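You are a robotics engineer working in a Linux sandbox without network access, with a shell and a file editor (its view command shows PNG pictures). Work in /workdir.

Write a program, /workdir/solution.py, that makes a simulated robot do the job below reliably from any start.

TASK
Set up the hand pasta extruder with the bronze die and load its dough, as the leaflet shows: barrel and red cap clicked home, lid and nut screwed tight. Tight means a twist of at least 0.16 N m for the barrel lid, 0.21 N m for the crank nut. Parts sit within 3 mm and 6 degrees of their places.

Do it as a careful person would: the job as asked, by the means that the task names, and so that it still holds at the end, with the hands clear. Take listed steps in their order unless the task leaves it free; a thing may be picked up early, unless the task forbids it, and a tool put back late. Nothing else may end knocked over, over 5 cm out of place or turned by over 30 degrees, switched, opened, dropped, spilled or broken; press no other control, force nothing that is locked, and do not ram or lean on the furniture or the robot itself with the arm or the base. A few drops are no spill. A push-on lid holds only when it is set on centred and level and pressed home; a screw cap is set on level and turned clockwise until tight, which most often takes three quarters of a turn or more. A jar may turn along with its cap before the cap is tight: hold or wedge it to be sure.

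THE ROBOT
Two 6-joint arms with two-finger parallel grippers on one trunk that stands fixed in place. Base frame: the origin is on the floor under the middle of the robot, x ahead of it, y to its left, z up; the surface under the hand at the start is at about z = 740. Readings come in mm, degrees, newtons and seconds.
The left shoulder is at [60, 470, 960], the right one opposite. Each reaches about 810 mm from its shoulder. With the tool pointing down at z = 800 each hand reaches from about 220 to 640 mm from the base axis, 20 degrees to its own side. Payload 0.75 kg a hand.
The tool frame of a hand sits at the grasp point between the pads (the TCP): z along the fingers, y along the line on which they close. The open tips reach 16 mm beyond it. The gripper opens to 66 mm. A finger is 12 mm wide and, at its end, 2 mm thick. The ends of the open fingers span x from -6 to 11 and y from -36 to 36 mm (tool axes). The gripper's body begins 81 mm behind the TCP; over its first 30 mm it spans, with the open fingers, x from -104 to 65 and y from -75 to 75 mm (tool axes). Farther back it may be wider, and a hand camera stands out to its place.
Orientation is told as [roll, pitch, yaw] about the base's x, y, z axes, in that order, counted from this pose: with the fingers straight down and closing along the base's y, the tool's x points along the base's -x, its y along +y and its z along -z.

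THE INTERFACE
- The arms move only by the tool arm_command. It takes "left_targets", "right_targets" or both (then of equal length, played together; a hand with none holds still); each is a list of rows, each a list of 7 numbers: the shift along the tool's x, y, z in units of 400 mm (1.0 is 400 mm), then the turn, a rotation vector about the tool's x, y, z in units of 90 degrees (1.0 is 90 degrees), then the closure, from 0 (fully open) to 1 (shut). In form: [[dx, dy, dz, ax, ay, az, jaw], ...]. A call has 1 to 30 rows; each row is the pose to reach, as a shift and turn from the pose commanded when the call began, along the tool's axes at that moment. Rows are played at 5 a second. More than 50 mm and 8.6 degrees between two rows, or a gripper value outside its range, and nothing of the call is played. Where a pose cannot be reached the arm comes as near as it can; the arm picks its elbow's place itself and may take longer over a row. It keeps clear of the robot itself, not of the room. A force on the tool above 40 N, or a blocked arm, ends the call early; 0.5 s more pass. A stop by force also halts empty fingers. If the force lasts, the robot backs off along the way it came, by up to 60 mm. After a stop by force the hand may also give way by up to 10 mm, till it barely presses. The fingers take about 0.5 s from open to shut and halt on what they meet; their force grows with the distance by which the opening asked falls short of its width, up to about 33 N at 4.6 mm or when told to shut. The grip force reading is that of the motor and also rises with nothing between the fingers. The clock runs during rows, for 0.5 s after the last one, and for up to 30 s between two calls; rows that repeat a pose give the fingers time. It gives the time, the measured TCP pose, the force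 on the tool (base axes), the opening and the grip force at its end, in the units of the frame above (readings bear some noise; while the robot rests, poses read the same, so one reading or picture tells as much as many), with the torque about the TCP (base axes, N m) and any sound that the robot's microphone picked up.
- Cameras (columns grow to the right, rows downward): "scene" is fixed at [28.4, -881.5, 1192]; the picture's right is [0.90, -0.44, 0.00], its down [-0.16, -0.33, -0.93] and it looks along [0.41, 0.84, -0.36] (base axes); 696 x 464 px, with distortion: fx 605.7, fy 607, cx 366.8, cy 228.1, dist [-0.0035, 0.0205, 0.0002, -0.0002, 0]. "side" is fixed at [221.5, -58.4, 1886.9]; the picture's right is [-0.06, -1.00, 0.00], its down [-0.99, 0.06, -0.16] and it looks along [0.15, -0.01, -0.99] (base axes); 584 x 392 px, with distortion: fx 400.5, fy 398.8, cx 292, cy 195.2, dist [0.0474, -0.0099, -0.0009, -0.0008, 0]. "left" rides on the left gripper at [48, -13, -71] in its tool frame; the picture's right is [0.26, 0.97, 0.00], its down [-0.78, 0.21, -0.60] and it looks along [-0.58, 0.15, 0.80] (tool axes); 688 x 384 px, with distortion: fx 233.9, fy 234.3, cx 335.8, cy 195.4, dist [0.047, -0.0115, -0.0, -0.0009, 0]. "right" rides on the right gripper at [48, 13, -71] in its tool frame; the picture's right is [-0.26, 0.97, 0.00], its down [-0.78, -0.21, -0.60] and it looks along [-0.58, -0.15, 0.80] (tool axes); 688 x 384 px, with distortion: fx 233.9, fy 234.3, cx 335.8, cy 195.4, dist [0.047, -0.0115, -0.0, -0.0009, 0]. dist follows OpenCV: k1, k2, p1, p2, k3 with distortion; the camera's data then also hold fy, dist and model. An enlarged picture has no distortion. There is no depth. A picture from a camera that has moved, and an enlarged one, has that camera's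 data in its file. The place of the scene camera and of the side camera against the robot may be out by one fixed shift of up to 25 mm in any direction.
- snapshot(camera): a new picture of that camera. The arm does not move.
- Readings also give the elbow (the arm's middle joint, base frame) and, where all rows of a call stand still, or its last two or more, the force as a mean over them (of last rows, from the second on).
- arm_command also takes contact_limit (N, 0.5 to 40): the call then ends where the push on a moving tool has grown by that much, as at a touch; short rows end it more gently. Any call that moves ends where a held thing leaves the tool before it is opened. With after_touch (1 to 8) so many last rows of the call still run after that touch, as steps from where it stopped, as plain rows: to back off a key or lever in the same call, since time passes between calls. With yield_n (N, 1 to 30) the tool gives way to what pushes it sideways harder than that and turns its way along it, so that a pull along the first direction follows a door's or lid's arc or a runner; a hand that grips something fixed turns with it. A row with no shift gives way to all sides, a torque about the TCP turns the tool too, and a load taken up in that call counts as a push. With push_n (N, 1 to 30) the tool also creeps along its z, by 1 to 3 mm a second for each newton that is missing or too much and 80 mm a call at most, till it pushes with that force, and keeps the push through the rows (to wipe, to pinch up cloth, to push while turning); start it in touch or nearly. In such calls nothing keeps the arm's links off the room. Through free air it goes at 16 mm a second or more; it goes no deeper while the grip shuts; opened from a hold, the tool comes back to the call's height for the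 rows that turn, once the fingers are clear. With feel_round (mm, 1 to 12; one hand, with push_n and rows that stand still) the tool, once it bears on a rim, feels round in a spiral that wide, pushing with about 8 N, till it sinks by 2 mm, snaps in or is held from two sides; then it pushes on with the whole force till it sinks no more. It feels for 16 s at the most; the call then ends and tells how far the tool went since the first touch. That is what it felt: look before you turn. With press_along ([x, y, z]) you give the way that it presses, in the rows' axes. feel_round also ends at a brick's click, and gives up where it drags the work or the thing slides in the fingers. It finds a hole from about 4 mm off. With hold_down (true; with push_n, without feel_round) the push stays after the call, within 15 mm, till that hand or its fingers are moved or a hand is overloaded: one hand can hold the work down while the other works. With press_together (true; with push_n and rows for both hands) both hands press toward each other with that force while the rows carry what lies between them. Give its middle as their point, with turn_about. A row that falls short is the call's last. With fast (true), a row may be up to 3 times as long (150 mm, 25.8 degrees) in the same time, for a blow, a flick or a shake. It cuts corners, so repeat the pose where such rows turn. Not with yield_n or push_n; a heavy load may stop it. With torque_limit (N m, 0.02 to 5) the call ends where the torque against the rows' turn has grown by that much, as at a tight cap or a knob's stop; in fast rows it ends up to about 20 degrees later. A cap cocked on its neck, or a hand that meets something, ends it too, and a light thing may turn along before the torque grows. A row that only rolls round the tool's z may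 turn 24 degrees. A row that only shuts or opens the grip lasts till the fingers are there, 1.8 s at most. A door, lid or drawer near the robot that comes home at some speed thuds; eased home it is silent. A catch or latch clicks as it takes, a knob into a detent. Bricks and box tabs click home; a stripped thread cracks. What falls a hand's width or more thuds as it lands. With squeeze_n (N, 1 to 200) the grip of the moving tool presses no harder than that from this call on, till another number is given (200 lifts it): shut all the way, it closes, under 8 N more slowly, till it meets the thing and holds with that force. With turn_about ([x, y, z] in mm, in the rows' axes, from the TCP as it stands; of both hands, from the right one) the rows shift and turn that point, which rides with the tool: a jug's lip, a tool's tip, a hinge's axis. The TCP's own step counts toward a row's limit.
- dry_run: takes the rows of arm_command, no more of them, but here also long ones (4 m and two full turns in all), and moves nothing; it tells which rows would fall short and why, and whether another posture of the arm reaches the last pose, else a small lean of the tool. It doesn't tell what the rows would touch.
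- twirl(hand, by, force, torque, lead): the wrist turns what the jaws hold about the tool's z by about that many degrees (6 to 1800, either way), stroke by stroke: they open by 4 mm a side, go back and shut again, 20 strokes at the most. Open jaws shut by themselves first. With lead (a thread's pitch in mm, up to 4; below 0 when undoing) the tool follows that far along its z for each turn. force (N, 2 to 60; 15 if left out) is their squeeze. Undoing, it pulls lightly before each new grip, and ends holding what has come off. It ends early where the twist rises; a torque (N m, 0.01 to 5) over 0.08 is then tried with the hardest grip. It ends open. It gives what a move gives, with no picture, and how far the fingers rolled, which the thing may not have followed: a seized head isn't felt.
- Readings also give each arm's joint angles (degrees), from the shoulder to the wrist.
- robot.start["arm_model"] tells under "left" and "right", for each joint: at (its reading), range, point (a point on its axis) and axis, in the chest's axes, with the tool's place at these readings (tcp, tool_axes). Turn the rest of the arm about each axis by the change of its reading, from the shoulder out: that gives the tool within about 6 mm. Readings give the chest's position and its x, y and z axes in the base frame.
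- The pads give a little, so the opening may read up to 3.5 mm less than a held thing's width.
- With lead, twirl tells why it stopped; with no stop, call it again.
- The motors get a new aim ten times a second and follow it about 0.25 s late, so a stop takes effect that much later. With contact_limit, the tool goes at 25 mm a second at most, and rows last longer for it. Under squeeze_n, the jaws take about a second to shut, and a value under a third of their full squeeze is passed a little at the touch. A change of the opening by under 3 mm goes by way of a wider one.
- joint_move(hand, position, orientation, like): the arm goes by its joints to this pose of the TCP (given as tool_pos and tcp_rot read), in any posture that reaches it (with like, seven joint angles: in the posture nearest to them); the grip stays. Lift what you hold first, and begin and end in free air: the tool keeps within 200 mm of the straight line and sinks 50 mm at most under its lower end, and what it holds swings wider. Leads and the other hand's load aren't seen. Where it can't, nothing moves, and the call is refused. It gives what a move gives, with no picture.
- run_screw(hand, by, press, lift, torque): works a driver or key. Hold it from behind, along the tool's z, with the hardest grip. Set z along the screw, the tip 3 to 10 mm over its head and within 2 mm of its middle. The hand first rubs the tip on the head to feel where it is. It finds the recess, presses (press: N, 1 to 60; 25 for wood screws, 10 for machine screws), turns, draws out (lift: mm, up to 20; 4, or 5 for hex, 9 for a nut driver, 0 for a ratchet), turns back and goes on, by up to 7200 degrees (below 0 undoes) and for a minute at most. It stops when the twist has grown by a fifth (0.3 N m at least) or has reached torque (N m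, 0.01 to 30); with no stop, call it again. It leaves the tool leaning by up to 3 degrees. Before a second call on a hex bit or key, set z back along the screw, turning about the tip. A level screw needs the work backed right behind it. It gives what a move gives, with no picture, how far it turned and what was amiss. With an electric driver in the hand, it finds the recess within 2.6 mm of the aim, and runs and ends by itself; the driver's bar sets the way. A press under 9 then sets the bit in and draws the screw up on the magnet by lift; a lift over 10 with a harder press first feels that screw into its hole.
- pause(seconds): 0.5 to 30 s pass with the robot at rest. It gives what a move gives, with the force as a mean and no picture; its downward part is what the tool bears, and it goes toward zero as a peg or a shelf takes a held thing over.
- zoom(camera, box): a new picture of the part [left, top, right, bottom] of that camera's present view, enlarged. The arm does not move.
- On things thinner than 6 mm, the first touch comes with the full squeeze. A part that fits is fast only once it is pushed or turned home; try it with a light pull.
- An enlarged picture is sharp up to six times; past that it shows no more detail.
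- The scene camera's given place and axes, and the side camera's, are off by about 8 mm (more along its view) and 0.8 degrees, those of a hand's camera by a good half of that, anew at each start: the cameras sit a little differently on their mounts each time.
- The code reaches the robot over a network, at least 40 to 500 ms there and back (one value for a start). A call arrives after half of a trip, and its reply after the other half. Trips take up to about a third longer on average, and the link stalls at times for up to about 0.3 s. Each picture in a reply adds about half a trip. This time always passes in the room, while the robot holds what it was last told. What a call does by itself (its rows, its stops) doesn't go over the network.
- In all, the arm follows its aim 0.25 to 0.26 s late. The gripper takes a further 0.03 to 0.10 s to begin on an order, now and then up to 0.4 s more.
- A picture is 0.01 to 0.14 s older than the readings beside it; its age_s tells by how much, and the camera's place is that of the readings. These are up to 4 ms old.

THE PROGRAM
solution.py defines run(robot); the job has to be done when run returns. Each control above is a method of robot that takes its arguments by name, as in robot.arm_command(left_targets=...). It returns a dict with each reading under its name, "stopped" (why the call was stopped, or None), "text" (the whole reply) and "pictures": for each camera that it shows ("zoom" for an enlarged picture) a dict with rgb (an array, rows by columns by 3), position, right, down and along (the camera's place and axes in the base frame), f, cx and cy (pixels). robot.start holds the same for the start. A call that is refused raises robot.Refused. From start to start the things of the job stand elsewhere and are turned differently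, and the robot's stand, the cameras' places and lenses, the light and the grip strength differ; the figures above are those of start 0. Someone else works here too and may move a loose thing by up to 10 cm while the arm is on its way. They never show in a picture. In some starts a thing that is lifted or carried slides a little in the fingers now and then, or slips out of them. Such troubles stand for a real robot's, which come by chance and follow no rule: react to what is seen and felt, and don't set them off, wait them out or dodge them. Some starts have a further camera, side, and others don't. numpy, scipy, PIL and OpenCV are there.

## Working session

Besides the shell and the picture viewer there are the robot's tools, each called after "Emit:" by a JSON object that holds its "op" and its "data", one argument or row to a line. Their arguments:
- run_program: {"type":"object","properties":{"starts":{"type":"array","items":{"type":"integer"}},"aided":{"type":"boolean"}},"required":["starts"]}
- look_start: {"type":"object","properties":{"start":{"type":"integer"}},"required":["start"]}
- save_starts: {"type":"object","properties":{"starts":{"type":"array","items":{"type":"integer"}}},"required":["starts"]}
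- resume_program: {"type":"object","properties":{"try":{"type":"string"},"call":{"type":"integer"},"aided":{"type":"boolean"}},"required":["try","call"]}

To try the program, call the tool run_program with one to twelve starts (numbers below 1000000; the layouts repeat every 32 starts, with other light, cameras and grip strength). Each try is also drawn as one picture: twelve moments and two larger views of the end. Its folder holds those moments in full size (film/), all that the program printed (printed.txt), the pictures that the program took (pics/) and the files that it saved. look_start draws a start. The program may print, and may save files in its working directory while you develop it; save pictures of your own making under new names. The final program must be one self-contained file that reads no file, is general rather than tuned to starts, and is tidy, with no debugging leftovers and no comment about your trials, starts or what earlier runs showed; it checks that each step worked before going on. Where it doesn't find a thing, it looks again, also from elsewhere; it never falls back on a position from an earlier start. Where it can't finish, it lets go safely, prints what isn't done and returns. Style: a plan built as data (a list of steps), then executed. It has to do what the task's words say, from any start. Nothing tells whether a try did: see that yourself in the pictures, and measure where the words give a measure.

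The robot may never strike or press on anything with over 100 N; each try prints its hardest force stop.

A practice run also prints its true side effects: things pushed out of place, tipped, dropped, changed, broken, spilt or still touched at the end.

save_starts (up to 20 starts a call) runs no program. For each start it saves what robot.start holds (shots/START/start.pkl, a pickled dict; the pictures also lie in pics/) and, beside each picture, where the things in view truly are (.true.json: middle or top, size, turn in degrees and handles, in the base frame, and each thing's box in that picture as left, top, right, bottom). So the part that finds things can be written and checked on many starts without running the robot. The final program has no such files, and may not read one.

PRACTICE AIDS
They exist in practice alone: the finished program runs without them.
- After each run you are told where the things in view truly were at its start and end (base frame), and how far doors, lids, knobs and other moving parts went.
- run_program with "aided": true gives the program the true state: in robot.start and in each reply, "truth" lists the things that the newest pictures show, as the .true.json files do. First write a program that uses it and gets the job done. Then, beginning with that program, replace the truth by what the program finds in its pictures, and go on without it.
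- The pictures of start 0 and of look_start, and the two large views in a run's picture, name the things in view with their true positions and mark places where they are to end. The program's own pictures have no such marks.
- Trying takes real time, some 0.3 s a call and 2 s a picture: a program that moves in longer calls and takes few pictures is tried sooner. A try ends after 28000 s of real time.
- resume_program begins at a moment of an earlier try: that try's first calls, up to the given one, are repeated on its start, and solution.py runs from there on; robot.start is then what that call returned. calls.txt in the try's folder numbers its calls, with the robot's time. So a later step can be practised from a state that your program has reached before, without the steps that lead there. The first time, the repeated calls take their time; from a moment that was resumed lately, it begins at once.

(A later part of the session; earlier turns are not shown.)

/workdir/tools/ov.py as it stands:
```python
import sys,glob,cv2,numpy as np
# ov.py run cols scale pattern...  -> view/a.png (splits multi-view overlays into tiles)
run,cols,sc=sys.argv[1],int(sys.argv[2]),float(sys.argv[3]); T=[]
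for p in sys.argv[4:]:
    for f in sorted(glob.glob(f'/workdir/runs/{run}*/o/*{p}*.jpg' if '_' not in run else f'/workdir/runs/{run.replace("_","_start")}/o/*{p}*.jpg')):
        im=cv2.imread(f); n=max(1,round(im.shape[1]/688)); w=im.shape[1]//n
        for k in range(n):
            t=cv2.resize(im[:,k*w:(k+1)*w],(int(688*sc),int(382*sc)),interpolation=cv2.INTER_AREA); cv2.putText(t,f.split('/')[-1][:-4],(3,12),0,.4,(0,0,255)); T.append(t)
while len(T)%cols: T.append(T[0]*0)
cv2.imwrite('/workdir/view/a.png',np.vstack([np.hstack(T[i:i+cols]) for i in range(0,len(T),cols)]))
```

Emit:
{"op": "run_program", "data": {
  "starts": [30,31,90,91,93,64,67,71,74,81]
}}

```text
start 30: the program ran to its end; ended at 2632 s after 956 calls; force stops 0; side effects: none; picture: runs/053_start30/film.png
truly, at the start (base frame, mm): small floured pan middle [324.0, 225.0, 750.0], turned -99.0 degrees; swing wire arm middle [359.0, 388.0, 751.0], turned -19.0 degrees; bronze rigatoni die middle [295.0, -222.0, 751.0], turned -146.0 degrees; hopper funnel middle [643.0, 100.0, 758.0], turned 177.0 degrees; feed auger middle [592.0, -142.0, 834.0], turned -109.0 degrees; extruder crank middle [349.0, -340.0, 751.0], turned -87.0 degrees; firm dough ball middle [444.0, 168.0, 754.0], turned 52.0 degrees; firm dough ball middle [629.0, 244.0, 754.0], turned -171.0 degrees; loop pusher middle [442.0, 283.0, 786.0], turned -59.0 degrees; post cap middle [321.0, -46.0, 748.0], turned -22.0 degrees; extruder barrel middle [617.0, -263.0, 815.0], turned 74.0 degrees; barrel lid middle [383.0, -207.0, 755.0], turned 164.0 degrees; crank nut middle [471.0, -149.0, 749.0], turned -129.0 degrees; steel spaghetti die middle [306.0, -115.0, 751.0], turned -90.0 degrees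; extruder stand middle [481.0, 6.0, 785.0], turned -90.0 degrees; dough board middle [521.0, 315.0, 744.0], turned -90.0 degrees
truly, at the end (base frame, mm): small floured pan middle [462.0, -1.0, 764.0], turned 90.0 degrees; swing wire arm middle [409.0, 116.0, 801.0], turned 166.0 degrees; bronze rigatoni die middle [472.0, 0.0, 820.0], turned -120.0 degrees; hopper funnel middle [469.0, -64.0, 932.0], turned 122.0 degrees; feed auger middle [471.0, -1.0, 925.0], turned 175.0 degrees; extruder crank middle [467.0, 43.0, 1018.0], turned 93.0 degrees; firm dough ball middle [469.0, -66.0, 861.0], turned 66.0 degrees; firm dough ball middle [471.0, -63.0, 890.0], turned 149.0 degrees; loop pusher middle [469.0, -64.0, 950.0], turned -92.0 degrees; post cap middle [471.0, 88.0, 821.0], turned -19.0 degrees; extruder barrel middle [470.0, -27.0, 892.0], turned -91.0 degrees; barrel lid middle [470.0, -1.0, 970.0], turned -103.0 degrees; crank nut middle [470.0, 0.0, 1017.0], turned -87.0 degrees; dough board middle [521.0, 315.0, 744.0], turned -90.0 degrees
The extruder is set up and loaded.

start 31: the program ran to its end; ended at 3323 s after 1319 calls; force stops 0; side effects: none; picture: runs/053_start31/film.png
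truly, at the start (base frame, mm): small floured pan middle [350.0, 225.0, 750.0], turned 83.0 degrees; swing wire arm middle [377.0, 381.0, 751.0], turned -124.0 degrees; bronze rigatoni die middle [335.0, -145.0, 751.0], turned -10.0 degrees; hopper funnel middle [585.0, 244.0, 758.0], turned -139.0 degrees; feed auger middle [340.0, -257.0, 834.0], turned -64.0 degrees; extruder crank middle [482.0, -251.0, 751.0], turned -105.0 degrees; firm dough ball middle [485.0, 341.0, 754.0], turned -4.0 degrees; firm dough ball middle [486.0, 215.0, 754.0], turned -45.0 degrees; loop pusher middle [512.0, 474.0, 786.0], turned 54.0 degrees; post cap middle [607.0, -112.0, 748.0], turned 64.0 degrees; extruder barrel middle [530.0, -404.0, 815.0], turned 32.0 degrees; barrel lid middle [463.0, -114.0, 755.0], turned -95.0 degrees; crank nut middle [349.0, 3.0, 749.0], turned 88.0 degrees; steel spaghetti die middle [356.0, -65.0, 751.0], turned -90.0 degrees; dough board middle [571.0, 365.0, 744.0], turned -90.0 degrees; extruder stand middle [531.0, 56.0, 785.0], turned -90.0 degrees
truly, at the end (base frame, mm): small floured pan middle [512.0, 48.0, 764.0], turned -90.0 degrees; swing wire arm middle [459.0, 166.0, 801.0], turned 166.0 degrees; bronze rigatoni die middle [521.0, 49.0, 820.0], turned 9.0 degrees; hopper funnel middle [520.0, -15.0, 932.0], turned -133.0 degrees; feed auger middle [521.0, 49.0, 925.0], turned 172.0 degrees; extruder crank middle [521.0, 93.0, 1018.0], turned 90.0 degrees; firm dough ball middle [522.0, -15.0, 891.0], turned -80.0 degrees; firm dough ball middle [522.0, -14.0, 862.0], turned 94.0 degrees; loop pusher middle [521.0, -15.0, 952.0], turned 89.0 degrees; post cap middle [521.0, 138.0, 821.0], turned 170.0 degrees; extruder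 barrel middle [521.0, 22.0, 892.0], turned -91.0 degrees; barrel lid middle [521.0, 49.0, 970.0], turned -131.0 degrees; crank nut middle [521.0, 50.0, 1017.0], turned -45.0 degrees
The extruder is set up and loaded.

start 90: the program ran to its end; ended at 2636 s after 939 calls; force stops 0; side effects: none; picture: runs/053_start90/film.png
truly, at the start (base frame, mm): small floured pan middle [365.0, 171.0, 750.0], turned -81.0 degrees; swing wire arm middle [606.0, 402.0, 751.0], turned 1.0 degrees; bronze rigatoni die middle [291.0, -350.0, 751.0], turned -152.0 degrees; hopper funnel middle [533.0, 138.0, 758.0], turned 90.0 degrees; feed auger middle [457.0, -467.0, 834.0], turned -167.0 degrees; extruder crank middle [388.0, -352.0, 751.0], turned -104.0 degrees; firm dough ball middle [277.0, -17.0, 754.0], turned -25.0 degrees; firm dough ball middle [519.0, 245.0, 762.0], turned -129.0 degrees; loop pusher middle [390.0, 327.0, 786.0], turned 42.0 degrees; post cap middle [270.0, -90.0, 748.0], turned -69.0 degrees; extruder barrel middle [643.0, -353.0, 815.0], turned 42.0 degrees; barrel lid middle [365.0, -244.0, 755.0], turned 175.0 degrees; crank nut middle [298.0, -265.0, 749.0], turned 58.0 degrees; steel spaghetti die middle [306.0, -165.0, 751.0], turned -90.0 degrees; extruder stand middle [481.0, -44.0, 785.0], turned -90.0 degrees; dough board middle [499.0, 283.0, 744.0], turned -104.0 degrees
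truly, at the end (base frame, mm): small floured pan middle [462.0, -51.0, 764.0], turned 90.0 degrees; swing wire arm middle [410.0, 68.0, 801.0], turned 164.0 degrees; bronze rigatoni die middle [472.0, -50.0, 820.0], turned -136.0 degrees; hopper funnel middle [470.0, -114.0, 932.0], turned 113.0 degrees; feed auger middle [471.0, -50.0, 925.0], turned 172.0 degrees; extruder crank middle [471.0, -6.0, 1018.0], turned 90.0 degrees; firm dough ball middle [470.0, -112.0, 890.0], turned -87.0 degrees; firm dough ball middle [470.0, -113.0, 861.0], turned 175.0 degrees; loop pusher middle [472.0, -114.0, 950.0], turned -91.0 degrees; post cap middle [471.0, 38.0, 821.0], turned -4.0 degrees; extruder barrel middle [471.0, -77.0, 892.0], turned -91.0 degrees; barrel lid middle [471.0, -50.0, 970.0], turned 95.0 degrees; crank nut middle [471.0, -49.0, 1017.0], turned 90.0 degrees
The extruder is set up and loaded.

start 91: the program ran to its end; ended at 2505 s after 977 calls; force stops 0; side effects: none; picture: runs/053_start91/film.png
truly, at the start (base frame, mm): small floured pan middle [437.0, 156.0, 750.0], turned -65.0 degrees; swing wire arm middle [438.0, 359.0, 751.0], turned -104.0 degrees; bronze rigatoni die middle [369.0, -7.0, 751.0], turned -115.0 degrees; hopper funnel middle [722.0, 285.0, 758.0], turned 124.0 degrees; feed auger middle [666.0, -248.0, 834.0], turned 37.0 degrees; extruder crank middle [428.0, -313.0, 751.0], turned -109.0 degrees; firm dough ball middle [520.0, 359.0, 762.0], turned 91.0 degrees; firm dough ball middle [620.0, 126.0, 754.0], turned 18.0 degrees; loop pusher middle [618.0, 202.0, 786.0], turned -83.0 degrees; post cap middle [426.0, -198.0, 748.0], turned -165.0 degrees; extruder barrel middle [708.0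, -464.0, 815.0], turned 51.0 degrees; barrel lid middle [367.0, -456.0, 755.0], turned -57.0 degrees; crank nut middle [339.0, -270.0, 749.0], turned 103.0 degrees; steel spaghetti die middle [356.0, -165.0, 751.0], turned -90.0 degrees; extruder stand middle [531.0, -44.0, 785.0], turned -90.0 degrees
truly, at the end (base frame, mm): small floured pan middle [512.0, -51.0, 764.0], turned -90.0 degrees; swing wire arm middle [460.0, 67.0, 801.0], turned 165.0 degrees; bronze rigatoni die middle [522.0, -49.0, 820.0], turned -130.0 degrees; hopper funnel middle [519.0, -114.0, 932.0], turned 96.0 degrees; feed auger middle [521.0, -50.0, 925.0], turned -8.0 degrees; extruder crank middle [521.0, -6.0, 1018.0], turned 90.0 degrees; firm dough ball middle [519.0, -113.0, 861.0], turned 24.0 degrees; firm dough ball middle [521.0, -114.0, 890.0], turned -24.0 degrees; loop pusher middle [519.0, -113.0, 951.0], turned 89.0 degrees; post cap middle [521.0, 38.0, 821.0], turned 101.0 degrees; extruder barrel middle [521.0, -77.0, 892.0], turned -91.0 degrees; barrel lid middle [521.0, -50.0, 970.0], turned -168.0 degrees; crank nut middle [521.0, -49.0, 1017.0], turned 90.0 degrees
The extruder is set up and loaded.

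start 93: the program ran to its end; ended at 2170 s after 856 calls; force stops 0; side effects: none; picture: runs/053_start93/film.png
truly, at the start (base frame, mm): small floured pan middle [316.0, 211.0, 750.0], turned -2.0 degrees; swing wire arm middle [323.0, 429.0, 751.0], turned 77.0 degrees; bronze rigatoni die middle [288.0, 42.0, 751.0], turned 74.0 degrees; hopper funnel middle [511.0, 468.0, 758.0], turned 36.0 degrees; feed auger middle [512.0, -273.0, 840.0], turned 139.0 degrees; extruder crank middle [366.0, -334.0, 751.0], turned -95.0 degrees; firm dough ball middle [628.0, 105.0, 754.0], turned -98.0 degrees; firm dough ball middle [610.0, 400.0, 754.0], turned -79.0 degrees; loop pusher middle [631.0, 336.0, 786.0], turned 41.0 degrees; post cap middle [285.0, -15.0, 748.0], turned -71.0 degrees; extruder barrel middle [503.0, -416.0, 815.0], turned 8.0 degrees; barrel lid middle [736.0, -192.0, 755.0], turned 165.0 degrees; crank nut middle [322.0, -216.0, 749.0], turned -94.0 degrees; steel spaghetti die middle [306.0, -115.0, 751.0], turned -90.0 degrees; extruder stand middle [481.0, 6.0, 785.0], turned -90.0 degrees; drying block middle [510.0, -224.0, 750.0], turned -79.0 degrees
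truly, at the end (base frame, mm): small floured pan middle [461.0, 0.0, 764.0], turned -90.0 degrees; swing wire arm middle [409.0, 115.0, 801.0], turned 167.0 degrees; bronze rigatoni die middle [471.0, 1.0, 820.0], turned 55.0 degrees; hopper funnel middle [469.0, -64.0, 932.0], turned -155.0 degrees; feed auger middle [471.0, 0.0, 925.0], turned 172.0 degrees; extruder crank middle [471.0, 44.0, 1018.0], turned 90.0 degrees; firm dough ball middle [471.0, -65.0, 890.0], turned -48.0 degrees; firm dough ball middle [471.0, -65.0, 861.0], turned 1.0 degrees; loop pusher middle [470.0, -65.0, 951.0], turned 87.0 degrees; post cap middle [471.0, 88.0, 821.0], turned -61.0 degrees; extruder barrel middle [471.0, -27.0, 892.0], turned -91.0 degrees; barrel lid middle [471.0, 0.0, 970.0], turned 174.0 degrees; crank nut middle [471.0, 1.0, 1017.0], turned 180.0 degrees
The extruder is set up and loaded.

start 64: the program ran to its end; ended at 2338 s after 869 calls; force stops 0; side effects: none; picture: runs/053_start64/film.png
truly, at the start (base frame, mm): small floured pan middle [315.0, 118.0, 750.0], turned -175.0 degrees; swing wire arm middle [401.0, 437.0, 751.0], turned 90.0 degrees; bronze rigatoni die middle [390.0, -184.0, 751.0], turned -165.0 degrees; hopper funnel middle [523.0, 204.0, 758.0], turned -82.0 degrees; feed auger middle [610.0, -134.0, 834.0], turned 101.0 degrees; extruder crank middle [293.0, -325.0, 751.0], turned -83.0 degrees; firm dough ball middle [590.0, 276.0, 754.0], turned -146.0 degrees; firm dough ball middle [431.0, 226.0, 754.0], turned -3.0 degrees; loop pusher middle [449.0, 318.0, 786.0], turned 86.0 degrees; post cap middle [273.0, -41.0, 748.0], turned -165.0 degrees; extruder barrel middle [562.0, -469.0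, 815.0], turned 85.0 degrees; barrel lid middle [629.0, 41.0, 755.0], turned 176.0 degrees; crank nut middle [389.0, -353.0, 749.0], turned -50.0 degrees; steel spaghetti die middle [306.0, -115.0, 751.0], turned -90.0 degrees; extruder stand middle [481.0, 6.0, 785.0], turned -90.0 degrees; drying block middle [531.0, -275.0, 750.0], turned -90.0 degrees
truly, at the end (base frame, mm): small floured pan middle [462.0, -1.0, 764.0], turned 90.0 degrees; swing wire arm middle [409.0, 117.0, 801.0], turned 165.0 degrees; bronze rigatoni die middle [471.0, 0.0, 820.0], turned -160.0 degrees; hopper funnel middle [469.0, -63.0, 932.0], turned -58.0 degrees; feed auger middle [471.0, 0.0, 925.0], turned 83.0 degrees; extruder crank middle [469.0, 44.0, 1018.0], turned 92.0 degrees; firm dough ball middle [470.0, -64.0, 891.0], turned 169.0 degrees; firm dough ball middle [469.0, -65.0, 862.0], turned -20.0 degrees; loop pusher middle [469.0, -63.0, 951.0], turned 88.0 degrees; post cap middle [471.0, 88.0, 821.0], turned -170.0 degrees; extruder barrel middle [470.0, -27.0, 892.0], turned -91.0 degrees; barrel lid middle [470.0, 0.0, 970.0], turned -175.0 degrees; crank nut middle [470.0, 1.0, 1017.0], turned -130.0 degrees
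The extruder is set up and loaded.

start 67: the program ran to its end; ended at 2056 s after 812 calls; force stops 0; side effects: none; picture: runs/053_start67/film.png
truly, at the start (base frame, mm): small floured pan middle [365.0, 166.0, 750.0], turned 71.0 degrees; swing wire arm middle [390.0, 351.0, 751.0], turned 89.0 degrees; bronze rigatoni die middle [287.0, -51.0, 751.0], turned -91.0 degrees; hopper funnel middle [310.0, 296.0, 758.0], turned -169.0 degrees; feed auger middle [468.0, -426.0, 834.0], turned 52.0 degrees; extruder crank middle [302.0, -370.0, 751.0], turned -71.0 degrees; firm dough ball middle [596.0, 185.0, 754.0], turned -15.0 degrees; firm dough ball middle [294.0, 29.0, 754.0], turned -45.0 degrees; loop pusher middle [511.0, 357.0, 786.0], turned 74.0 degrees; post cap middle [340.0, -52.0, 748.0], turned 164.0 degrees; extruder barrel middle [707.0, -350.0, 815.0], turned -27.0 degrees; barrel lid middle [626.0, -209.0, 755.0], turned -83.0 degrees; crank nut middle [404.0, -299.0, 749.0], turned -158.0 degrees; steel spaghetti die middle [306.0, -165.0, 751.0], turned -90.0 degrees; extruder stand middle [481.0, -44.0, 785.0], turned -90.0 degrees; dough board middle [521.0, 265.0, 744.0], turned -90.0 degrees
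truly, at the end (base frame, mm): small floured pan middle [462.0, -52.0, 764.0], turned 90.0 degrees; swing wire arm middle [410.0, 68.0, 801.0], turned 165.0 degrees; bronze rigatoni die middle [471.0, -50.0, 820.0], turned -106.0 degrees; hopper funnel middle [468.0, -113.0, 932.0], turned -25.0 degrees; feed auger middle [470.0, -50.0, 926.0], turned 84.0 degrees; extruder crank middle [468.0, -5.0, 1018.0], turned 93.0 degrees; firm dough ball middle [468.0, -115.0, 862.0], turned -62.0 degrees; firm dough ball middle [471.0, -112.0, 890.0], turned -64.0 degrees; loop pusher middle [469.0, -113.0, 951.0], turned -93.0 degrees; post cap middle [471.0, 38.0, 821.0], turned -166.0 degrees; extruder barrel middle [470.0, -77.0, 892.0], turned -91.0 degrees; barrel lid middle [470.0, -50.0, 970.0], turned -58.0 degrees; crank nut middle [470.0, -48.0, 1017.0], turned 58.0 degrees
The extruder is set up and loaded.

start 71: the program ran to its end; ended at 4143 s after 1457 calls; force stops 0; side effects: none; picture: runs/053_start71/film.png
truly, at the start (base frame, mm): small floured pan middle [375.0, 213.0, 750.0], turned -75.0 degrees; swing wire arm middle [352.0, 379.0, 751.0], turned -160.0 degrees; bronze rigatoni die middle [343.0, -347.0, 751.0], turned -166.0 degrees; hopper funnel middle [508.0, 465.0, 758.0], turned -154.0 degrees; feed auger middle [605.0, -205.0, 834.0], turned 51.0 degrees; extruder crank middle [444.0, -335.0, 751.0], turned -101.0 degrees; firm dough ball middle [522.0, 313.0, 762.0], turned 63.0 degrees; firm dough ball middle [665.0, 111.0, 754.0], turned 142.0 degrees; loop pusher middle [633.0, 216.0, 786.0], turned -66.0 degrees; post cap middle [370.0, 105.0, 748.0], turned -25.0 degrees; extruder barrel middle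 [691.0, -372.0, 815.0], turned 168.0 degrees; barrel lid middle [432.0, -217.0, 755.0], turned -73.0 degrees; crank nut middle [347.0, -230.0, 749.0], turned -116.0 degrees; steel spaghetti die middle [356.0, -115.0, 751.0], turned -90.0 degrees; dough board middle [539.0, 285.0, 744.0], turned -110.0 degrees; extruder stand middle [531.0, 6.0, 785.0], turned -90.0 degrees
truly, at the end (base frame, mm): small floured pan middle [512.0, 0.0, 764.0], turned 90.0 degrees; swing wire arm middle [459.0, 117.0, 801.0], turned 166.0 degrees; bronze rigatoni die middle [521.0, -1.0, 820.0], turned 128.0 degrees; hopper funnel middle [519.0, -64.0, 932.0], turned 58.0 degrees; feed auger middle [520.0, 0.0, 925.0], turned -12.0 degrees; extruder crank middle [522.0, 44.0, 1018.0], turned 87.0 degrees; firm dough ball middle [518.0, -64.0, 891.0], turned 76.0 degrees; firm dough ball middle [518.0, -63.0, 861.0], turned -31.0 degrees; loop pusher middle [519.0, -64.0, 952.0], turned 89.0 degrees; post cap middle [521.0, 88.0, 821.0], turned 139.0 degrees; extruder barrel middle [520.0, -27.0, 892.0], turned -91.0 degrees; barrel lid middle [520.0, 0.0, 970.0], turned -163.0 degrees; crank nut middle [520.0, 1.0, 1017.0], turned -90.0 degrees
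The extruder is set up and loaded.

start 74: the program ran to its end; ended at 2075 s after 846 calls; force stops 0; side effects: none; picture: runs/053_start74/film.png
truly, at the start (base frame, mm): small floured pan middle [421.0, 152.0, 750.0], turned -89.0 degrees; swing wire arm middle [356.0, 372.0, 751.0], turned -69.0 degrees; bronze rigatoni die middle [376.0, 6.0, 751.0], turned 119.0 degrees; hopper funnel middle [460.0, 280.0, 758.0], turned 21.0 degrees; feed auger middle [624.0, -459.0, 834.0], turned -168.0 degrees; extruder crank middle [429.0, -340.0, 751.0], turned -98.0 degrees; firm dough ball middle [361.0, 260.0, 754.0], turned -90.0 degrees; firm dough ball middle [685.0, 173.0, 754.0], turned 101.0 degrees; loop pusher middle [692.0, 278.0, 786.0], turned 133.0 degrees; post cap middle [368.0, -86.0, 748.0], turned -11.0 degrees; extruder barrel middle [538.0, -424.0, 821.0], turned -90.0 degrees; barrel lid middle [321.0, -353.0, 755.0], turned 161.0 degrees; crank nut middle [401.0, -483.0, 749.0], turned 2.0 degrees; steel spaghetti die middle [356.0, -165.0, 751.0], turned -90.0 degrees; extruder stand middle [531.0, -44.0, 785.0], turned -90.0 degrees; drying block middle [539.0, -353.0, 750.0], turned -90.0 degrees
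truly, at the end (base frame, mm): small floured pan middle [513.0, -49.0, 764.0], turned -90.0 degrees; swing wire arm middle [459.0, 66.0, 801.0], turned 166.0 degrees; bronze rigatoni die middle [521.0, -49.0, 820.0], turned 113.0 degrees; hopper funnel middle [520.0, -114.0, 932.0], turned -26.0 degrees; feed auger middle [521.0, -50.0, 926.0], turned -97.0 degrees; extruder crank middle [519.0, -5.0, 1018.0], turned 91.0 degrees; firm dough ball middle [520.0, -113.0, 862.0], turned -142.0 degrees; firm dough ball middle [518.0, -115.0, 890.0], turned 26.0 degrees; loop pusher middle [520.0, -113.0, 950.0], turned 90.0 degrees; post cap middle [521.0, 38.0, 821.0], turned 8.0 degrees; extruder barrel middle [520.0, -77.0, 892.0], turned -91.0 degrees; barrel lid middle [520.0, -50.0, 970.0], turned -118.0 degrees; crank nut middle [520.0, -48.0, 1017.0], turned 49.0 degrees; drying block middle [538.0, -353.0, 750.0], turned -91.0 degrees
The extruder is set up and loaded.

start 81: the program ran to its end; ended at 2402 s after 918 calls; force stops 0; side effects: none; picture: runs/053_start81/film.png
truly, at the start (base frame, mm): small floured pan middle [315.0, 222.0, 750.0], turned -8.0 degrees; swing wire arm middle [309.0, 441.0, 751.0], turned -121.0 degrees; bronze rigatoni die middle [296.0, -188.0, 751.0], turned -14.0 degrees; hopper funnel middle [551.0, 426.0, 758.0], turned 91.0 degrees; feed auger middle [310.0, -322.0, 834.0], turned -25.0 degrees; extruder crank middle [413.0, -346.0, 751.0], turned -81.0 degrees; firm dough ball middle [474.0, 492.0, 754.0], turned 122.0 degrees; firm dough ball middle [399.0, 238.0, 755.0], turned 12.0 degrees; loop pusher middle [562.0, 205.0, 786.0], turned 159.0 degrees; post cap middle [504.0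, 168.0, 748.0], turned -85.0 degrees; extruder barrel middle [653.0, -401.0, 815.0], turned 14.0 degrees; barrel lid middle [299.0, -33.0, 755.0], turned -59.0 degrees; crank nut middle [517.0, -147.0, 749.0], turned -12.0 degrees; extruder stand middle [481.0, 6.0, 785.0], turned -90.0 degrees; steel spaghetti die middle [306.0, -115.0, 751.0], turned -90.0 degrees; dough board middle [455.0, 280.0, 744.0], turned -100.0 degrees
truly, at the end (base frame, mm): small floured pan middle [464.0, 0.0, 764.0], turned -90.0 degrees; swing wire arm middle [410.0, 118.0, 801.0], turned 164.0 degrees; bronze rigatoni die middle [471.0, 0.0, 820.0], turned 10.0 degrees; hopper funnel middle [470.0, -64.0, 932.0], turned 111.0 degrees; feed auger middle [471.0, 0.0, 925.0], turned -8.0 degrees; extruder crank middle [471.0, 45.0, 1018.0], turned 91.0 degrees; firm dough ball middle [471.0, -65.0, 861.0], turned 1.0 degrees; firm dough ball middle [472.0, -63.0, 890.0], turned 162.0 degrees; loop pusher middle [471.0, -63.0, 951.0], turned -91.0 degrees; post cap middle [471.0, 88.0, 821.0], turned -85.0 degrees; extruder barrel middle [471.0, -27.0, 892.0], turned -90.0 degrees; barrel lid middle [471.0, 0.0, 970.0], turned 40.0 degrees; crank nut middle [471.0, 2.0, 1017.0], turned 55.0 degrees; dough board middle [455.0, 280.0, 744.0], turned -100.0 degrees
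The extruder is set up and loaded.
```

```bash
cd /workdir; tools/sm 053 | cut -c1-700; grep -c "thud\|pop\|crack" runs/053_*/log.txt; grep -h "thud\|pop\|crack" runs/053_*/log.txt | sed 's/[a-z]* joints allow[^]]*\]//' | cut -c1-160
```

```text
053_start30 2632.1 cpu 386.0 | look-over 156, click-barrel 292 [barrel does not go on@get_past], screw-lid 264, screw-nut 646, put-pusher 125
053_start31 3322.6 cpu 541.2 | look-over 148, click-barrel 284 [barrel does not go on@get_past], screw-lid 214, screw-nut 1126 [nut does not get tight@tighten], stbar-uprigh 148, put-pusher 358 [pusher is not on its seat@verify x2]
053_start64 2338.1 cpu 390.5 | look-over 169, screw-lid 222, put-crank 186 [right arm does not reach@glide>trace], screw-nut 583, put-pusher 153
053_start67 2055.8 cpu 341.1 | look-over 138, screw-lid 195, screw-nut 501, load-first 138, put-pusher 123
053_start71 4143.1 cpu 411.0 | look-over 147, slide-pan 142 [(left hand): held thing left tool@tch>take>bring>glide>trace], click-red 125 [left arm does not reach@bring>glide>trace], screw-lid 266, screw-nut 783, turn-crank 1492 [crank stays askew@align x7], load-first 160, put-pusher 164
053_start74 2074.8 cpu 334.4 | look-over 134, screw-lid 227, screw-nut 509, put-pusher 133
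053_start81 2402.3 cpu 412.7 | look-over 145, slide-pan 138, screw-lid 258, screw-nut 602, put-pusher 238 [pusher is not on its seat@verify]
053_start90 2635.5 cpu 493.6 | look-over 158, click-barrel 437 [barrel does not go on@get_past], screw-lid 214, screw-nut 522, load-first 148, put-pusher 146
053_start91 2504.7 cpu 480.7 | look-over 136, screw-lid 203, screw-nut 571, stbar-uprigh 139, load-first 120, put-pusher 294 [pusher is not on its seat@verify]
053_start93 2170.1 cpu 403.7 | look-over 128, screw-lid 228, screw-nut 594, put-pusher 122
runs/053_start30/log.txt:1
runs/053_start31/log.txt:0
runs/053_start64/log.txt:0
runs/053_start67/log.txt:0
runs/053_start71/log.txt:1
runs/053_start74/log.txt:0
runs/053_start81/log.txt:1
runs/053_start90/log.txt:1
runs/053_start91/log.txt:1
runs/053_start93/log.txt:1
 863 2298.7 292.5 TEXT arm_command  | heard: thud
1349 3801.1 336.9 TEXT arm_command  | heard: thud
 793 1998.2 273.2 TEXT arm_command  | heard: thud
 842 2327.0 413.7 TEXT arm_command  | heard: thud
 819 2001.1 297.7 TEXT arm_command  | heard: thud
 760 1854.4 292.5 TEXT arm_command  | heard: thud
```

View /workdir/runs/053_start71/film.png

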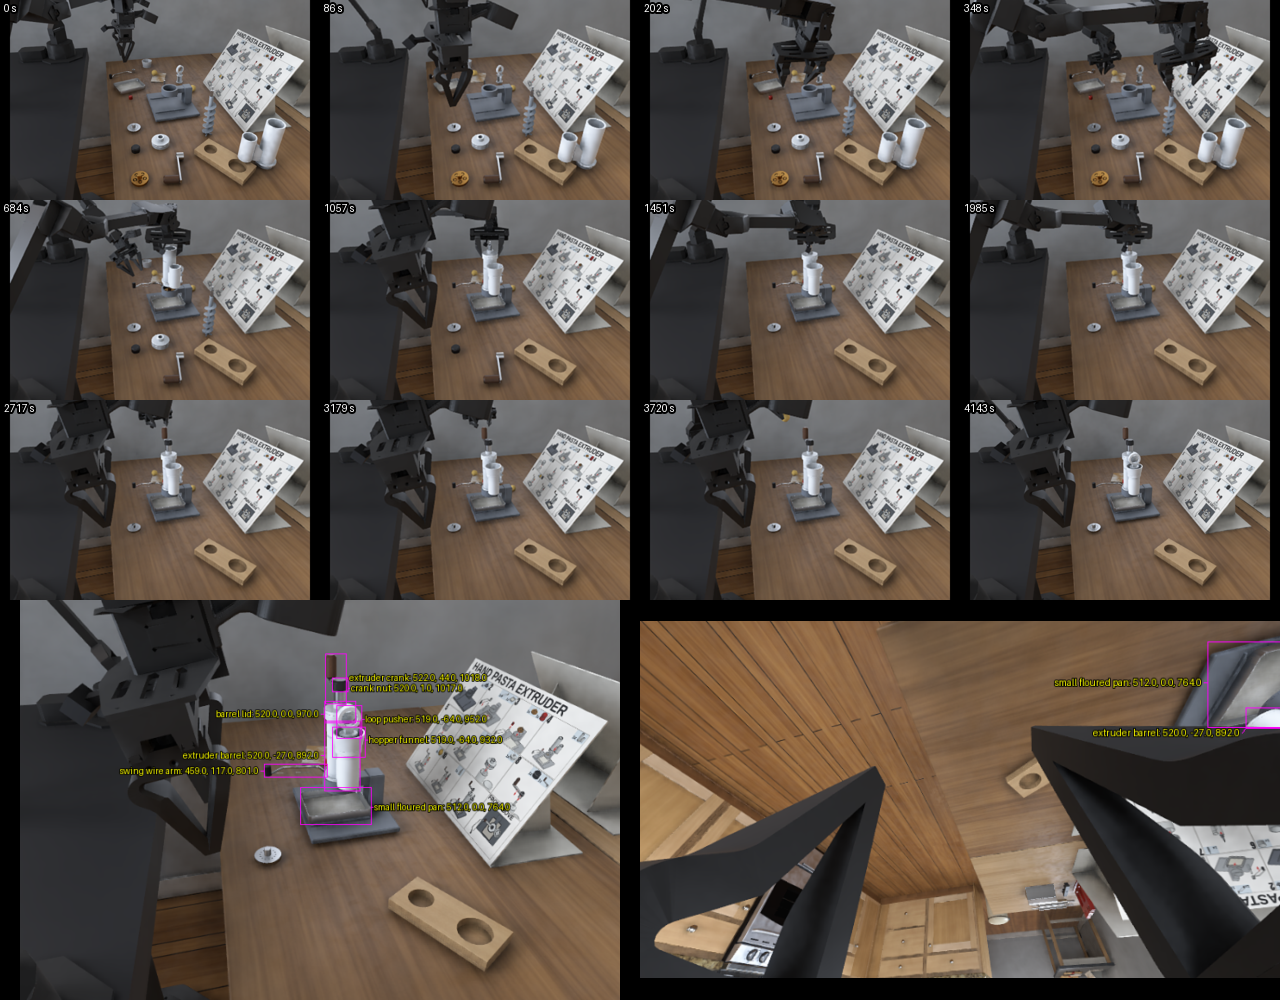

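```bash
cd /workdir; tools/f 053_71 "turn the crank" "stand the barrel" | grep -v sight | head -24; tools/f 053_71 "turn the crank" "stand the barrel" | grep "align" | tail -22 | cut -d' ' -f3 | tr '\n' ' '; echo; grep "close in" runs/053_start71/log.txt | awk '$1>=930 && $1<=1010' | cut -c1-60; grep -h " align" runs/053_start{30,31,64,67,74,81,90,91,93}/log.txt | awk '{printf "%s ",$5}'
```

```text
797 STEP turn the crank and the wire arm to their places
803 align -8.60 
803 lead 81.40 75.00 180.00
818 align -5.72 
818 lead 84.28 75.00 180.00
834 align -5.88 
834 lead 84.12 75.00 180.00
850 align -5.13 
850 lead 84.87 75.00 180.00
861 TROUBLE the crank stays askew @ align
866 align -5.43 
866 lead 84.57 75.00 180.00
881 align -5.57 
881 lead 84.43 75.00 180.00
896 align -5.34 
896 lead 84.66 75.00 180.00
911 align -3.97 
911 lead 86.03 75.00 180.00
922 TROUBLE the crank stays askew @ align
927 align -5.27 
927 lead 84.73 75.00 180.00
942 align -4.94 
942 lead 85.06 75.00 180.00
958 align -5.07 
-4.86 the -4.11 -4.07 -3.89 -4.35 the -4.00 -3.88 -4.41 -4.18 the -4.04 -4.40 -4.26 -4.49 the -3.49 -4.17 -3.65 -3.18 1.22 
 931 2505.6 231.6   close in [-4.1 -2.4 -1.5]
 933 2510.7 231.6   close in [-1.8 -1.4  0.8]
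 946 2551.5 234.1   close in [-3.4 -3.   0.1]
 948 2556.7 234.1   close in [-2.1 -1.6  0.2]
 963 2603.0 236.5   close in [-4.7 -3.2 -1.1]
 965 2608.0 236.6   close in [-1.8 -1.2  1.5]
 980 2655.6 239.2   close in [-3.8 -4.2 -0.3]
 982 2660.7 239.2   close in [-2.3 -1.2 -0.1]
 996 2702.7 241.8   close in [-3.4 -3.  -0.2]
 998 2707.9 241.8   close in [-1.7 -2.4  0.7]
2.59 1.17 3.21 1.34 2.41 1.30 4.09 -0.00 1.26 -0.85 1.01 1.53 0.96 1.51 0.10 2.68 0.11 0.60 1.66 1.42 1.71 -0.08 -0.30 0.89 -0.23 -0.24 -0.11 0.23 -0.14 -3.81 -1.28 2.78 0.21 0.61 0.46 -0.59 2.28 -0.36 2.28 
```

```bash
cd /workdir; for s in 30 31 90; do echo == $s; tools/f 053_$s "click the barrel" "set the funnel" | grep -v "sight" | cut -c1-100 | head -34; done
```

```text
== 30
217 STEP click the barrel into the ring
217 fetch barrel inf 2.75 [284.2 0. ] 0.00 40.00 
220 take barrel right tilt 5.00 moved [ 0.4 -0. 0.1 -0.4 0.5 -0. ]
230 set down [-1. -1.5 -1.2 -0.3 0.2 -0.1]
232 pivot 40.00 [2. 0.3 7.5] 48.80 2.40
244 peck 14 12.48 [ 6.7 1.3 0. 0.5 -1. 0.1] offset [0. 0.]
252 peck 14 12.95 [ 2.4 0.8 0. 0.5 -1. 0. ] offset [-3.4 -0.6]
260 peck 14 13.58 [ 1.4 0.8 0. 0.6 -1. 0.3] offset [-3.5 -1.4]
268 peck 14 13.64 [ 1.5 -1.1 0. 0.3 -1.1 0.2] offset [-3.5 -2.4]
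276 peck 14 13.67 [-0.6 0.5 0. 0.4 -0.7 0.4] offset [-3.5 -1. ]
284 peck 14 13.61 [ 1.2 -2. 0. -0.1 -1. 0.3] offset [-3. -2.4]
292 peck 14 13.35 [ 0.5 1. 0. 0.1 -0.8 0.3] offset [-2.9 -0.1]
300 peck 14 13.70 [ 1.3 0.9 0. 0.2 -0.9 -0. ] offset [-3.4 0.1]
308 peck 14 9.08 [-0.3 0.2 0. 0.1 -0.4 0.2] offset [-1.8 0.1]
313 TROUBLE the barrel does not go on @ insert>get_past right w48.5 
318 set down [ 0.9 -1.1 1.8 -0.3 -0.3 0.2]
320 fetch barrel 1.48 
322 take barrel right tilt 30.00 moved [-0.8 -0.4 1.2 -0.3 -0.7 -0.2]
335 peck 14 6.91 [ 1.9 1.2 0. 0. -0.5 0.2] offset [0. 0.]
342 down [-0.1 0.1 5.7 -0.3 0.3 0.5]
343 press 12 [-4.8 -1.7 4. -0.5 0.1 0.3]
344 TEXT arm_command  | heard: snap
344 press 16 [-2.9 -0.7 -0.3 -0.4 0.2 0. ]
349 VERIFY barrel [-0.1 -0.2 0.1 -0.2 -1. 1. ] 0.46 0.88 
== 31
235 STEP click the barrel into the ring
235 fetch barrel 10.94 5.89 [ 341.6 -170. ] 0.00 -50.00 
237 take barrel right tilt 5.00 moved [-0.2 2.1 0.3 0.2 0.1 0.1]
245 set down [ 0.4 -1.2 -0.2 -0.2 -0.1 0.1]
248 pivot -50.00 [2.7 1. 6.4] 48.60 3.30
260 peck 14 12.23 [ 3.3 4.9 0. 1.2 -0.5 -0.1] offset [0. 0.]
268 peck 14 12.42 [ 1.3 3. 0. 1.3 -0.6 -0.4] offset [-1.6 -2.5]
276 peck 14 13.31 [-0.5 0.2 0. 1. -0.4 -0.2] offset [-2.4 -3.5]
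284 peck 14 12.90 [-0.2 0.2 0. 1. -0.3 -0.3] offset [-1.5 -3.5]
292 peck 14 13.02 [-0.3 -0.4 0. 1. -0.3 -0.6] offset [-2. -3.5]
300 peck 14 13.39 [-2.6 1.2 0. 0.9 -0.1 -0.2] offset [-3.5 -2.6]
308 peck 14 13.25 [-2.5 0.4 0. 1. -0.1 -0.3] offset [-3.5 -3.2]
316 peck 14 12.37 [-0.4 -0.4 0. 0.8 -0.1 -0.6] offset [-1.5 -3.5]
324 peck 14 7.87 [-1.1 -0.2 0. 0.2 0.1 -0.1] offset [ 0. -1.8]
329 TROUBLE the barrel does not go on @ insert>get_past right w48.6 
337 set down [-1.1 0.1 0.9 -0.1 0.2 0. ]
339 fetch barrel 2.58 
341 take barrel right tilt 45.00 moved [-2.2 1.2 1.4 -0.3 -0.1 0. ]
356 peck 14 5.39 [ 2.2 1.1 0. 0.1 -0.4 0.3] offset [0. 0.]
363 down [ 0.3 -0.3 5.2 -0.6 1. -0.3]
364 press 12 [-4. -1.1 2.8 -0.4 0.1 0.3]
365 TEXT arm_command  | heard: snap
365 press 16 [-1. -1.3 -0.8 -0.5 -0.1 -0. ]
370 VERIFY barrel [ 0.5 0. 0.2 0. -0.7 -0.6] 0.33 0.82 
== 90
212 STEP click the barrel into the ring
212 fetch barrel 12.10 [314.4 271.8] 5.95 None 
214 take barrel right tilt 60.00 moved [-0.7 -0.1 -0.5 -0. 0.2 0. ]
225 set down [ 1. 1. 1.2 0.1 -0.2 -0. ]
227 fetch barrel inf 12.76 [288.3 200. ] 0.00 115.00 
232 take barrel left tilt 65.00 moved [ 1.6 -0.2 0.3 0.2 -0.6 -0.1]
241 set down [ 0.1 0.2 -0.8 -0.1 0. 0.1]
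244 pivot 115.00 [3. 0.5 7. ] 50.00 4.50
260 peck 14 11.25 [ 4.5 0.5 0. -0.5 -0.6 0.4] offset [0. 0.]
268 peck 14 12.43 [ 3.2 1.7 0. 0.6 -1.4 -0.5] offset [-2.3 -0.2]
276 peck 14 12.90 [-0.5 -0.9 0. -0.2 -0.8 -0. ] offset [-3.5 -1.3]
284 peck 14 12.50 [ 0.3 0.2 0. 0.1 -0.8 -0.2] offset [-2.8 -0.9]
292 peck 14 12.80 [ 1.1 1.2 0. 0. -0.8 -0.1] offset [-2.9 -0.1]
300 peck 14 13.03 [-0.8 0.7 0. 0.1 -0.8 -0.2] offset [-2.9 0. ]
308 peck 14 12.80 [ 1.1 0.3 0. 0. -1. -0.1] offset [-1.7 -0.5]
316 peck 14 13.61 [-0.9 -1.9 0. -0. -0.8 0. ] offset [-2.4 -3. ]
324 peck 14 12.47 [ 0.8 0.1 0. -0.4 -0.4 0.4] offset [-2.1 -1.5]
329 TROUBLE the barrel does not go on @ insert>get_past left w49.6 
337 set down [-1.3 0.3 -0.3 -0.1 0.1 0.2]
339 fetch barrel 2.00 
343 take barrel right tilt 45.00 moved [-1.2 -1.7 0.8 0.1 0.1 3. ]
356 peck 14 6.88 [ 0.5 -0.3 0. -0. -0.2 0. ] offset [0. 0.]
363 down [0.1 0.4 4.9 0.1 0.3 0.2]
364 TEXT arm_command  | heard: snap
364 press 12 [-0.3 0.2 0. -0.5 -0.3 0.7]
369 VERIFY barrel [-0. 1.2 0.3 -0.4 -0.5 1.1] 0.80 0.86 
```

```bash
cd /workdir; for s in "30 232 312" "31 248 300" "90 244 300"; do set -- $s; echo == $1; awk -v a=$2 -v b=$3 '$1>=a && $1<=b' runs/053_start$1/log.txt | sed 's/  */ /g' | cut -d' ' -f2,5- | cut -c1-90; done; python3 tools/ov.py 053_90 3 0.66 0283_ 0287_
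```

```text
== 30
232 pivot 40.00 [2. 0.3 7.5] 48.80 2.40
235 sight barrel [-1. 2.7 0.5 0.4 0.4 -5.3] 0.83 5 1
239 sight barrel [ 0.4 -0. -0.2 -0. -0.1 -0.4] 0.82 5 1
243 measure barrel [-0.4 -1. 0.2 -0.3 0.3 0.1] sup 0.89 0.89 lean 0.6 wire arm
244 peck 14 12.48 [ 6.7 1.3 0. 0.5 -1. 0.1] offset [0. 0.]
247 measure barrel [-8.8 -2.9 -0. -1.3 4. 0.1] sup 0.50 0.59 0.87 lean 3.1 wire arm
251 measure barrel [ 0.3 -0.4 0.1 -0.1 -0.1 -0. ] sup 0.87 0.87 lean 0.7 wire arm
252 peck 14 12.95 [ 2.4 0.8 0. 0.5 -1. 0. ] offset [-3.4 -0.6]
255 measure barrel [-6.8 -1.2 0.2 -0.7 3. 0.3] sup 0.60 0.91 lean 2.0 wire arm
259 measure barrel [ 0.2 -0.1 0.2 -0.1 -0. 0.2] sup 0.91 0.91 lean 0.5 wire arm
260 peck 14 13.58 [ 1.4 0.8 0. 0.6 -1. 0.3] offset [-3.5 -1.4]
263 measure barrel [-5.3 -1.2 -0.3 -0.5 2.3 0.1] sup 0.72 0.91 lean 1.3 wire arm
267 measure barrel [ 0.6 -0.2 0.4 -0. -0.1 -0. ] sup 0.89 0.89 lean 0.3 wire arm
268 peck 14 13.64 [ 1.5 -1.1 0. 0.3 -1.1 0.2] offset [-3.5 -2.4]
271 measure barrel [-5.6 -0.9 -0.1 -0.5 2.3 0.2] sup 0.64 0.86 lean 1.2 wire arm
275 measure barrel [ 1.2 -0.5 -0. -0.2 -0.2 -0.1] sup 0.89 0.90 lean 0.5 wire arm
276 peck 14 13.67 [-0.6 0.5 0. 0.4 -0.7 0.4] offset [-3.5 -1. ]
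279 measure barrel [-4.4 -0.7 -0.2 -0.3 1.8 0.2] sup 0.89 0.89 lean 1.1 wire arm
283 measure barrel [-0.2 -0.7 0.2 -0.1 0.1 -0. ] sup 0.87 0.87 lean 0.4 wire arm
284 peck 14 13.61 [ 1.2 -2. 0. -0.1 -1. 0.3] offset [-3. -2.4]
287 measure barrel [-4.6 -0.2 -0.2 -0.5 2.1 0.1] sup 0.89 0.90 lean 1.2 wire arm
291 measure barrel [-0.4 -1.2 0.1 -0.2 0.1 -0.1] sup 0.86 0.86 lean 0.7 wire arm
292 peck 14 13.35 [ 0.5 1. 0. 0.1 -0.8 0.3] offset [-2.9 -0.1]
295 measure barrel [-3. 0.4 0.1 -0.2 1.4 0.2] sup 0.90 0.90 lean 0.6 wire arm
299 measure barrel [ 0.3 0.3 0.3 -0.1 0.1 0. ] sup 0.87 0.87 lean 0.5 wire arm
300 peck 14 13.70 [ 1.3 0.9 0. 0.2 -0.9 -0. ] offset [-3.4 0.1]
303 measure barrel [-4.4 -1. -0.3 -0.3 1.8 0.1] sup 0.89 0.90 lean 0.9 wire arm
307 measure barrel [ 0. 0. 0.2 -0.1 0.1 0.2] sup 0.88 0.88 lean 0.6 wire arm
308 peck 14 9.08 [-0.3 0.2 0. 0.1 -0.4 0.2] offset [-1.8 0.1]
311 measure barrel [ 0.4 0.1 -0.3 0.2 -0.3 -0.1] sup 0.88 0.89 lean 0.8 wire arm
== 31
248 pivot -50.00 [2.7 1. 6.4] 48.60 3.30
251 sight barrel [-6.7 -0.1 1.3 0.3 1.6 15.5] 0.81 5 1
255 sight barrel [ 0.2 -0.3 -0.3 -0. -0.1 -0.2] 0.86 5 1
259 measure barrel [ 0.5 -0.1 0.2 0.3 -0.1 -0.2] sup 0.85 0.85 lean 0.2 wire arm
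260 peck 14 12.23 [ 3.3 4.9 0. 1.2 -0.5 -0.1] offset [0. 0.]
263 measure barrel [-3.8 -8. 0. -3.4 1.7 -0.3] sup 0.40 0.54 0.83 lean 2.5
267 measure barrel [ 0.3 0.6 -0. 0.2 -0.2 0.4] sup 0.84 0.84 lean 0.4 wire arm
268 peck 14 12.42 [ 1.3 3. 0. 1.3 -0.6 -0.4] offset [-1.6 -2.5]
271 measure barrel [-3.9 -6.1 0.6 -2.7 1.8 -0.2] sup 0.43 0.80 lean 1.9 wire arm
275 measure barrel [ 0.5 0.1 -0.2 -0.1 -0.2 0. ] sup 0.85 0.85 lean 0.6 wire arm
276 peck 14 13.31 [-0.5 0.2 0. 1. -0.4 -0.2] offset [-2.4 -3.5]
279 measure barrel [-2.2 -4.5 -0.2 -2. 1. -0.1] sup 0.56 0.84 lean 1.2 wire arm
283 measure barrel [-0.3 0.1 0. 0.1 -0. 0.1] sup 0.83 0.83 lean 0.5 wire arm
284 peck 14 12.90 [-0.2 0.2 0. 1. -0.3 -0.3] offset [-1.5 -3.5]
287 measure barrel [-1.9 -4. 0.2 -1.9 1. 0. ] sup 0.67 0.84 lean 1.1 wire arm
291 measure barrel [ 0.2 -0. 0. 0. -0.1 -0. ] sup 0.84 0.83 lean 0.6 wire arm
292 peck 14 13.02 [-0.3 -0.4 0. 1. -0.3 -0.6] offset [-2. -3.5]
295 measure barrel [-1.8 -3.5 0. -1.7 0.8 -0.1] sup 0.83 0.83 lean 0.9 wire arm
299 measure barrel [ 0.1 0.3 0.3 0.2 -0.1 0.1] sup 0.83 0.83 lean 0.6 wire arm
300 peck 14 13.39 [-2.6 1.2 0. 0.9 -0.1 -0.2] offset [-3.5 -2.6]
== 90
244 pivot 115.00 [3. 0.5 7. ] 50.00 4.50
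247 sight barrel [ 0.6 12.2 2.9 4.2 -0.6 7.2] 0.62 5 1
251 sight barrel [-0.1 15. 3.4 6.1 0.2 -0.5] 0.74 23 2
251 sight barrel [-0. 0. 0.1 0.1 0. 0.1] 0.79 23 2
251 sight barrel [-0. 0. -0. -0. 0. -0.] 0.80 23 2
255 sight barrel [ 0.7 0.9 -0. 0.1 0. -0.5] 0.87 5 1
259 measure barrel [-1.2 -0.5 0.1 -0.1 -0. 0.9] sup 0.90 0.90 lean 0.6
260 peck 14 11.25 [ 4.5 0.5 0. -0.5 -0.6 0.4] offset [0. 0.]
263 measure barrel [-7.2 -0.2 0.4 0.1 5.1 -0.5] sup 0.45 0.94 lean 4.4
267 measure barrel [ 0. -0. -0. -0.1 -0.1 -0. ] sup 0.87 0.90 lean 0.7
268 peck 14 12.43 [ 3.2 1.7 0. 0.6 -1.4 -0.5] offset [-2.3 -0.2]
271 measure barrel [-7.1 0.9 0.5 0.6 5. -0.1] sup 0.48 0.92 lean 3.8
275 measure barrel [ 0.8 0.3 0.1 0.2 -0.4 -0.2] sup 0.93 0.93 lean 0.8
276 peck 14 12.90 [-0.5 -0.9 0. -0.2 -0.8 -0. ] offset [-3.5 -1.3]
279 measure barrel [-5.8 -0.3 0.1 -0.1 3.8 -0.1] sup 0.51 0.91 lean 3.0
283 measure barrel [-0. 0.1 -0.3 -0. -0. -0.1] sup 0.92 0.91 lean 0.7
284 peck 14 12.50 [ 0.3 0.2 0. 0.1 -0.8 -0.2] offset [-2.8 -0.9]
287 measure barrel [-4.1 -0.1 0.4 -0.1 2.9 -0.7] sup 0.88 0.93 lean 2.1
291 measure barrel [ 0. -0.1 0.3 -0. -0. 0.2] sup 0.84 0.85 lean 0.6
292 peck 14 12.80 [ 1.1 1.2 0. 0. -0.8 -0.1] offset [-2.9 -0.1]
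295 measure barrel [-5.4 0.1 0.1 0. 4.1 -1. ] sup 0.45 0.93 lean 3.2
299 measure barrel [-0.3 0.5 -0.1 0. -0.1 0.4] sup 0.88 0.88 lean 0.7
300 peck 14 13.03 [-0.8 0.7 0. 0.1 -0.8 -0.2] offset [-2.9 0. ]
```

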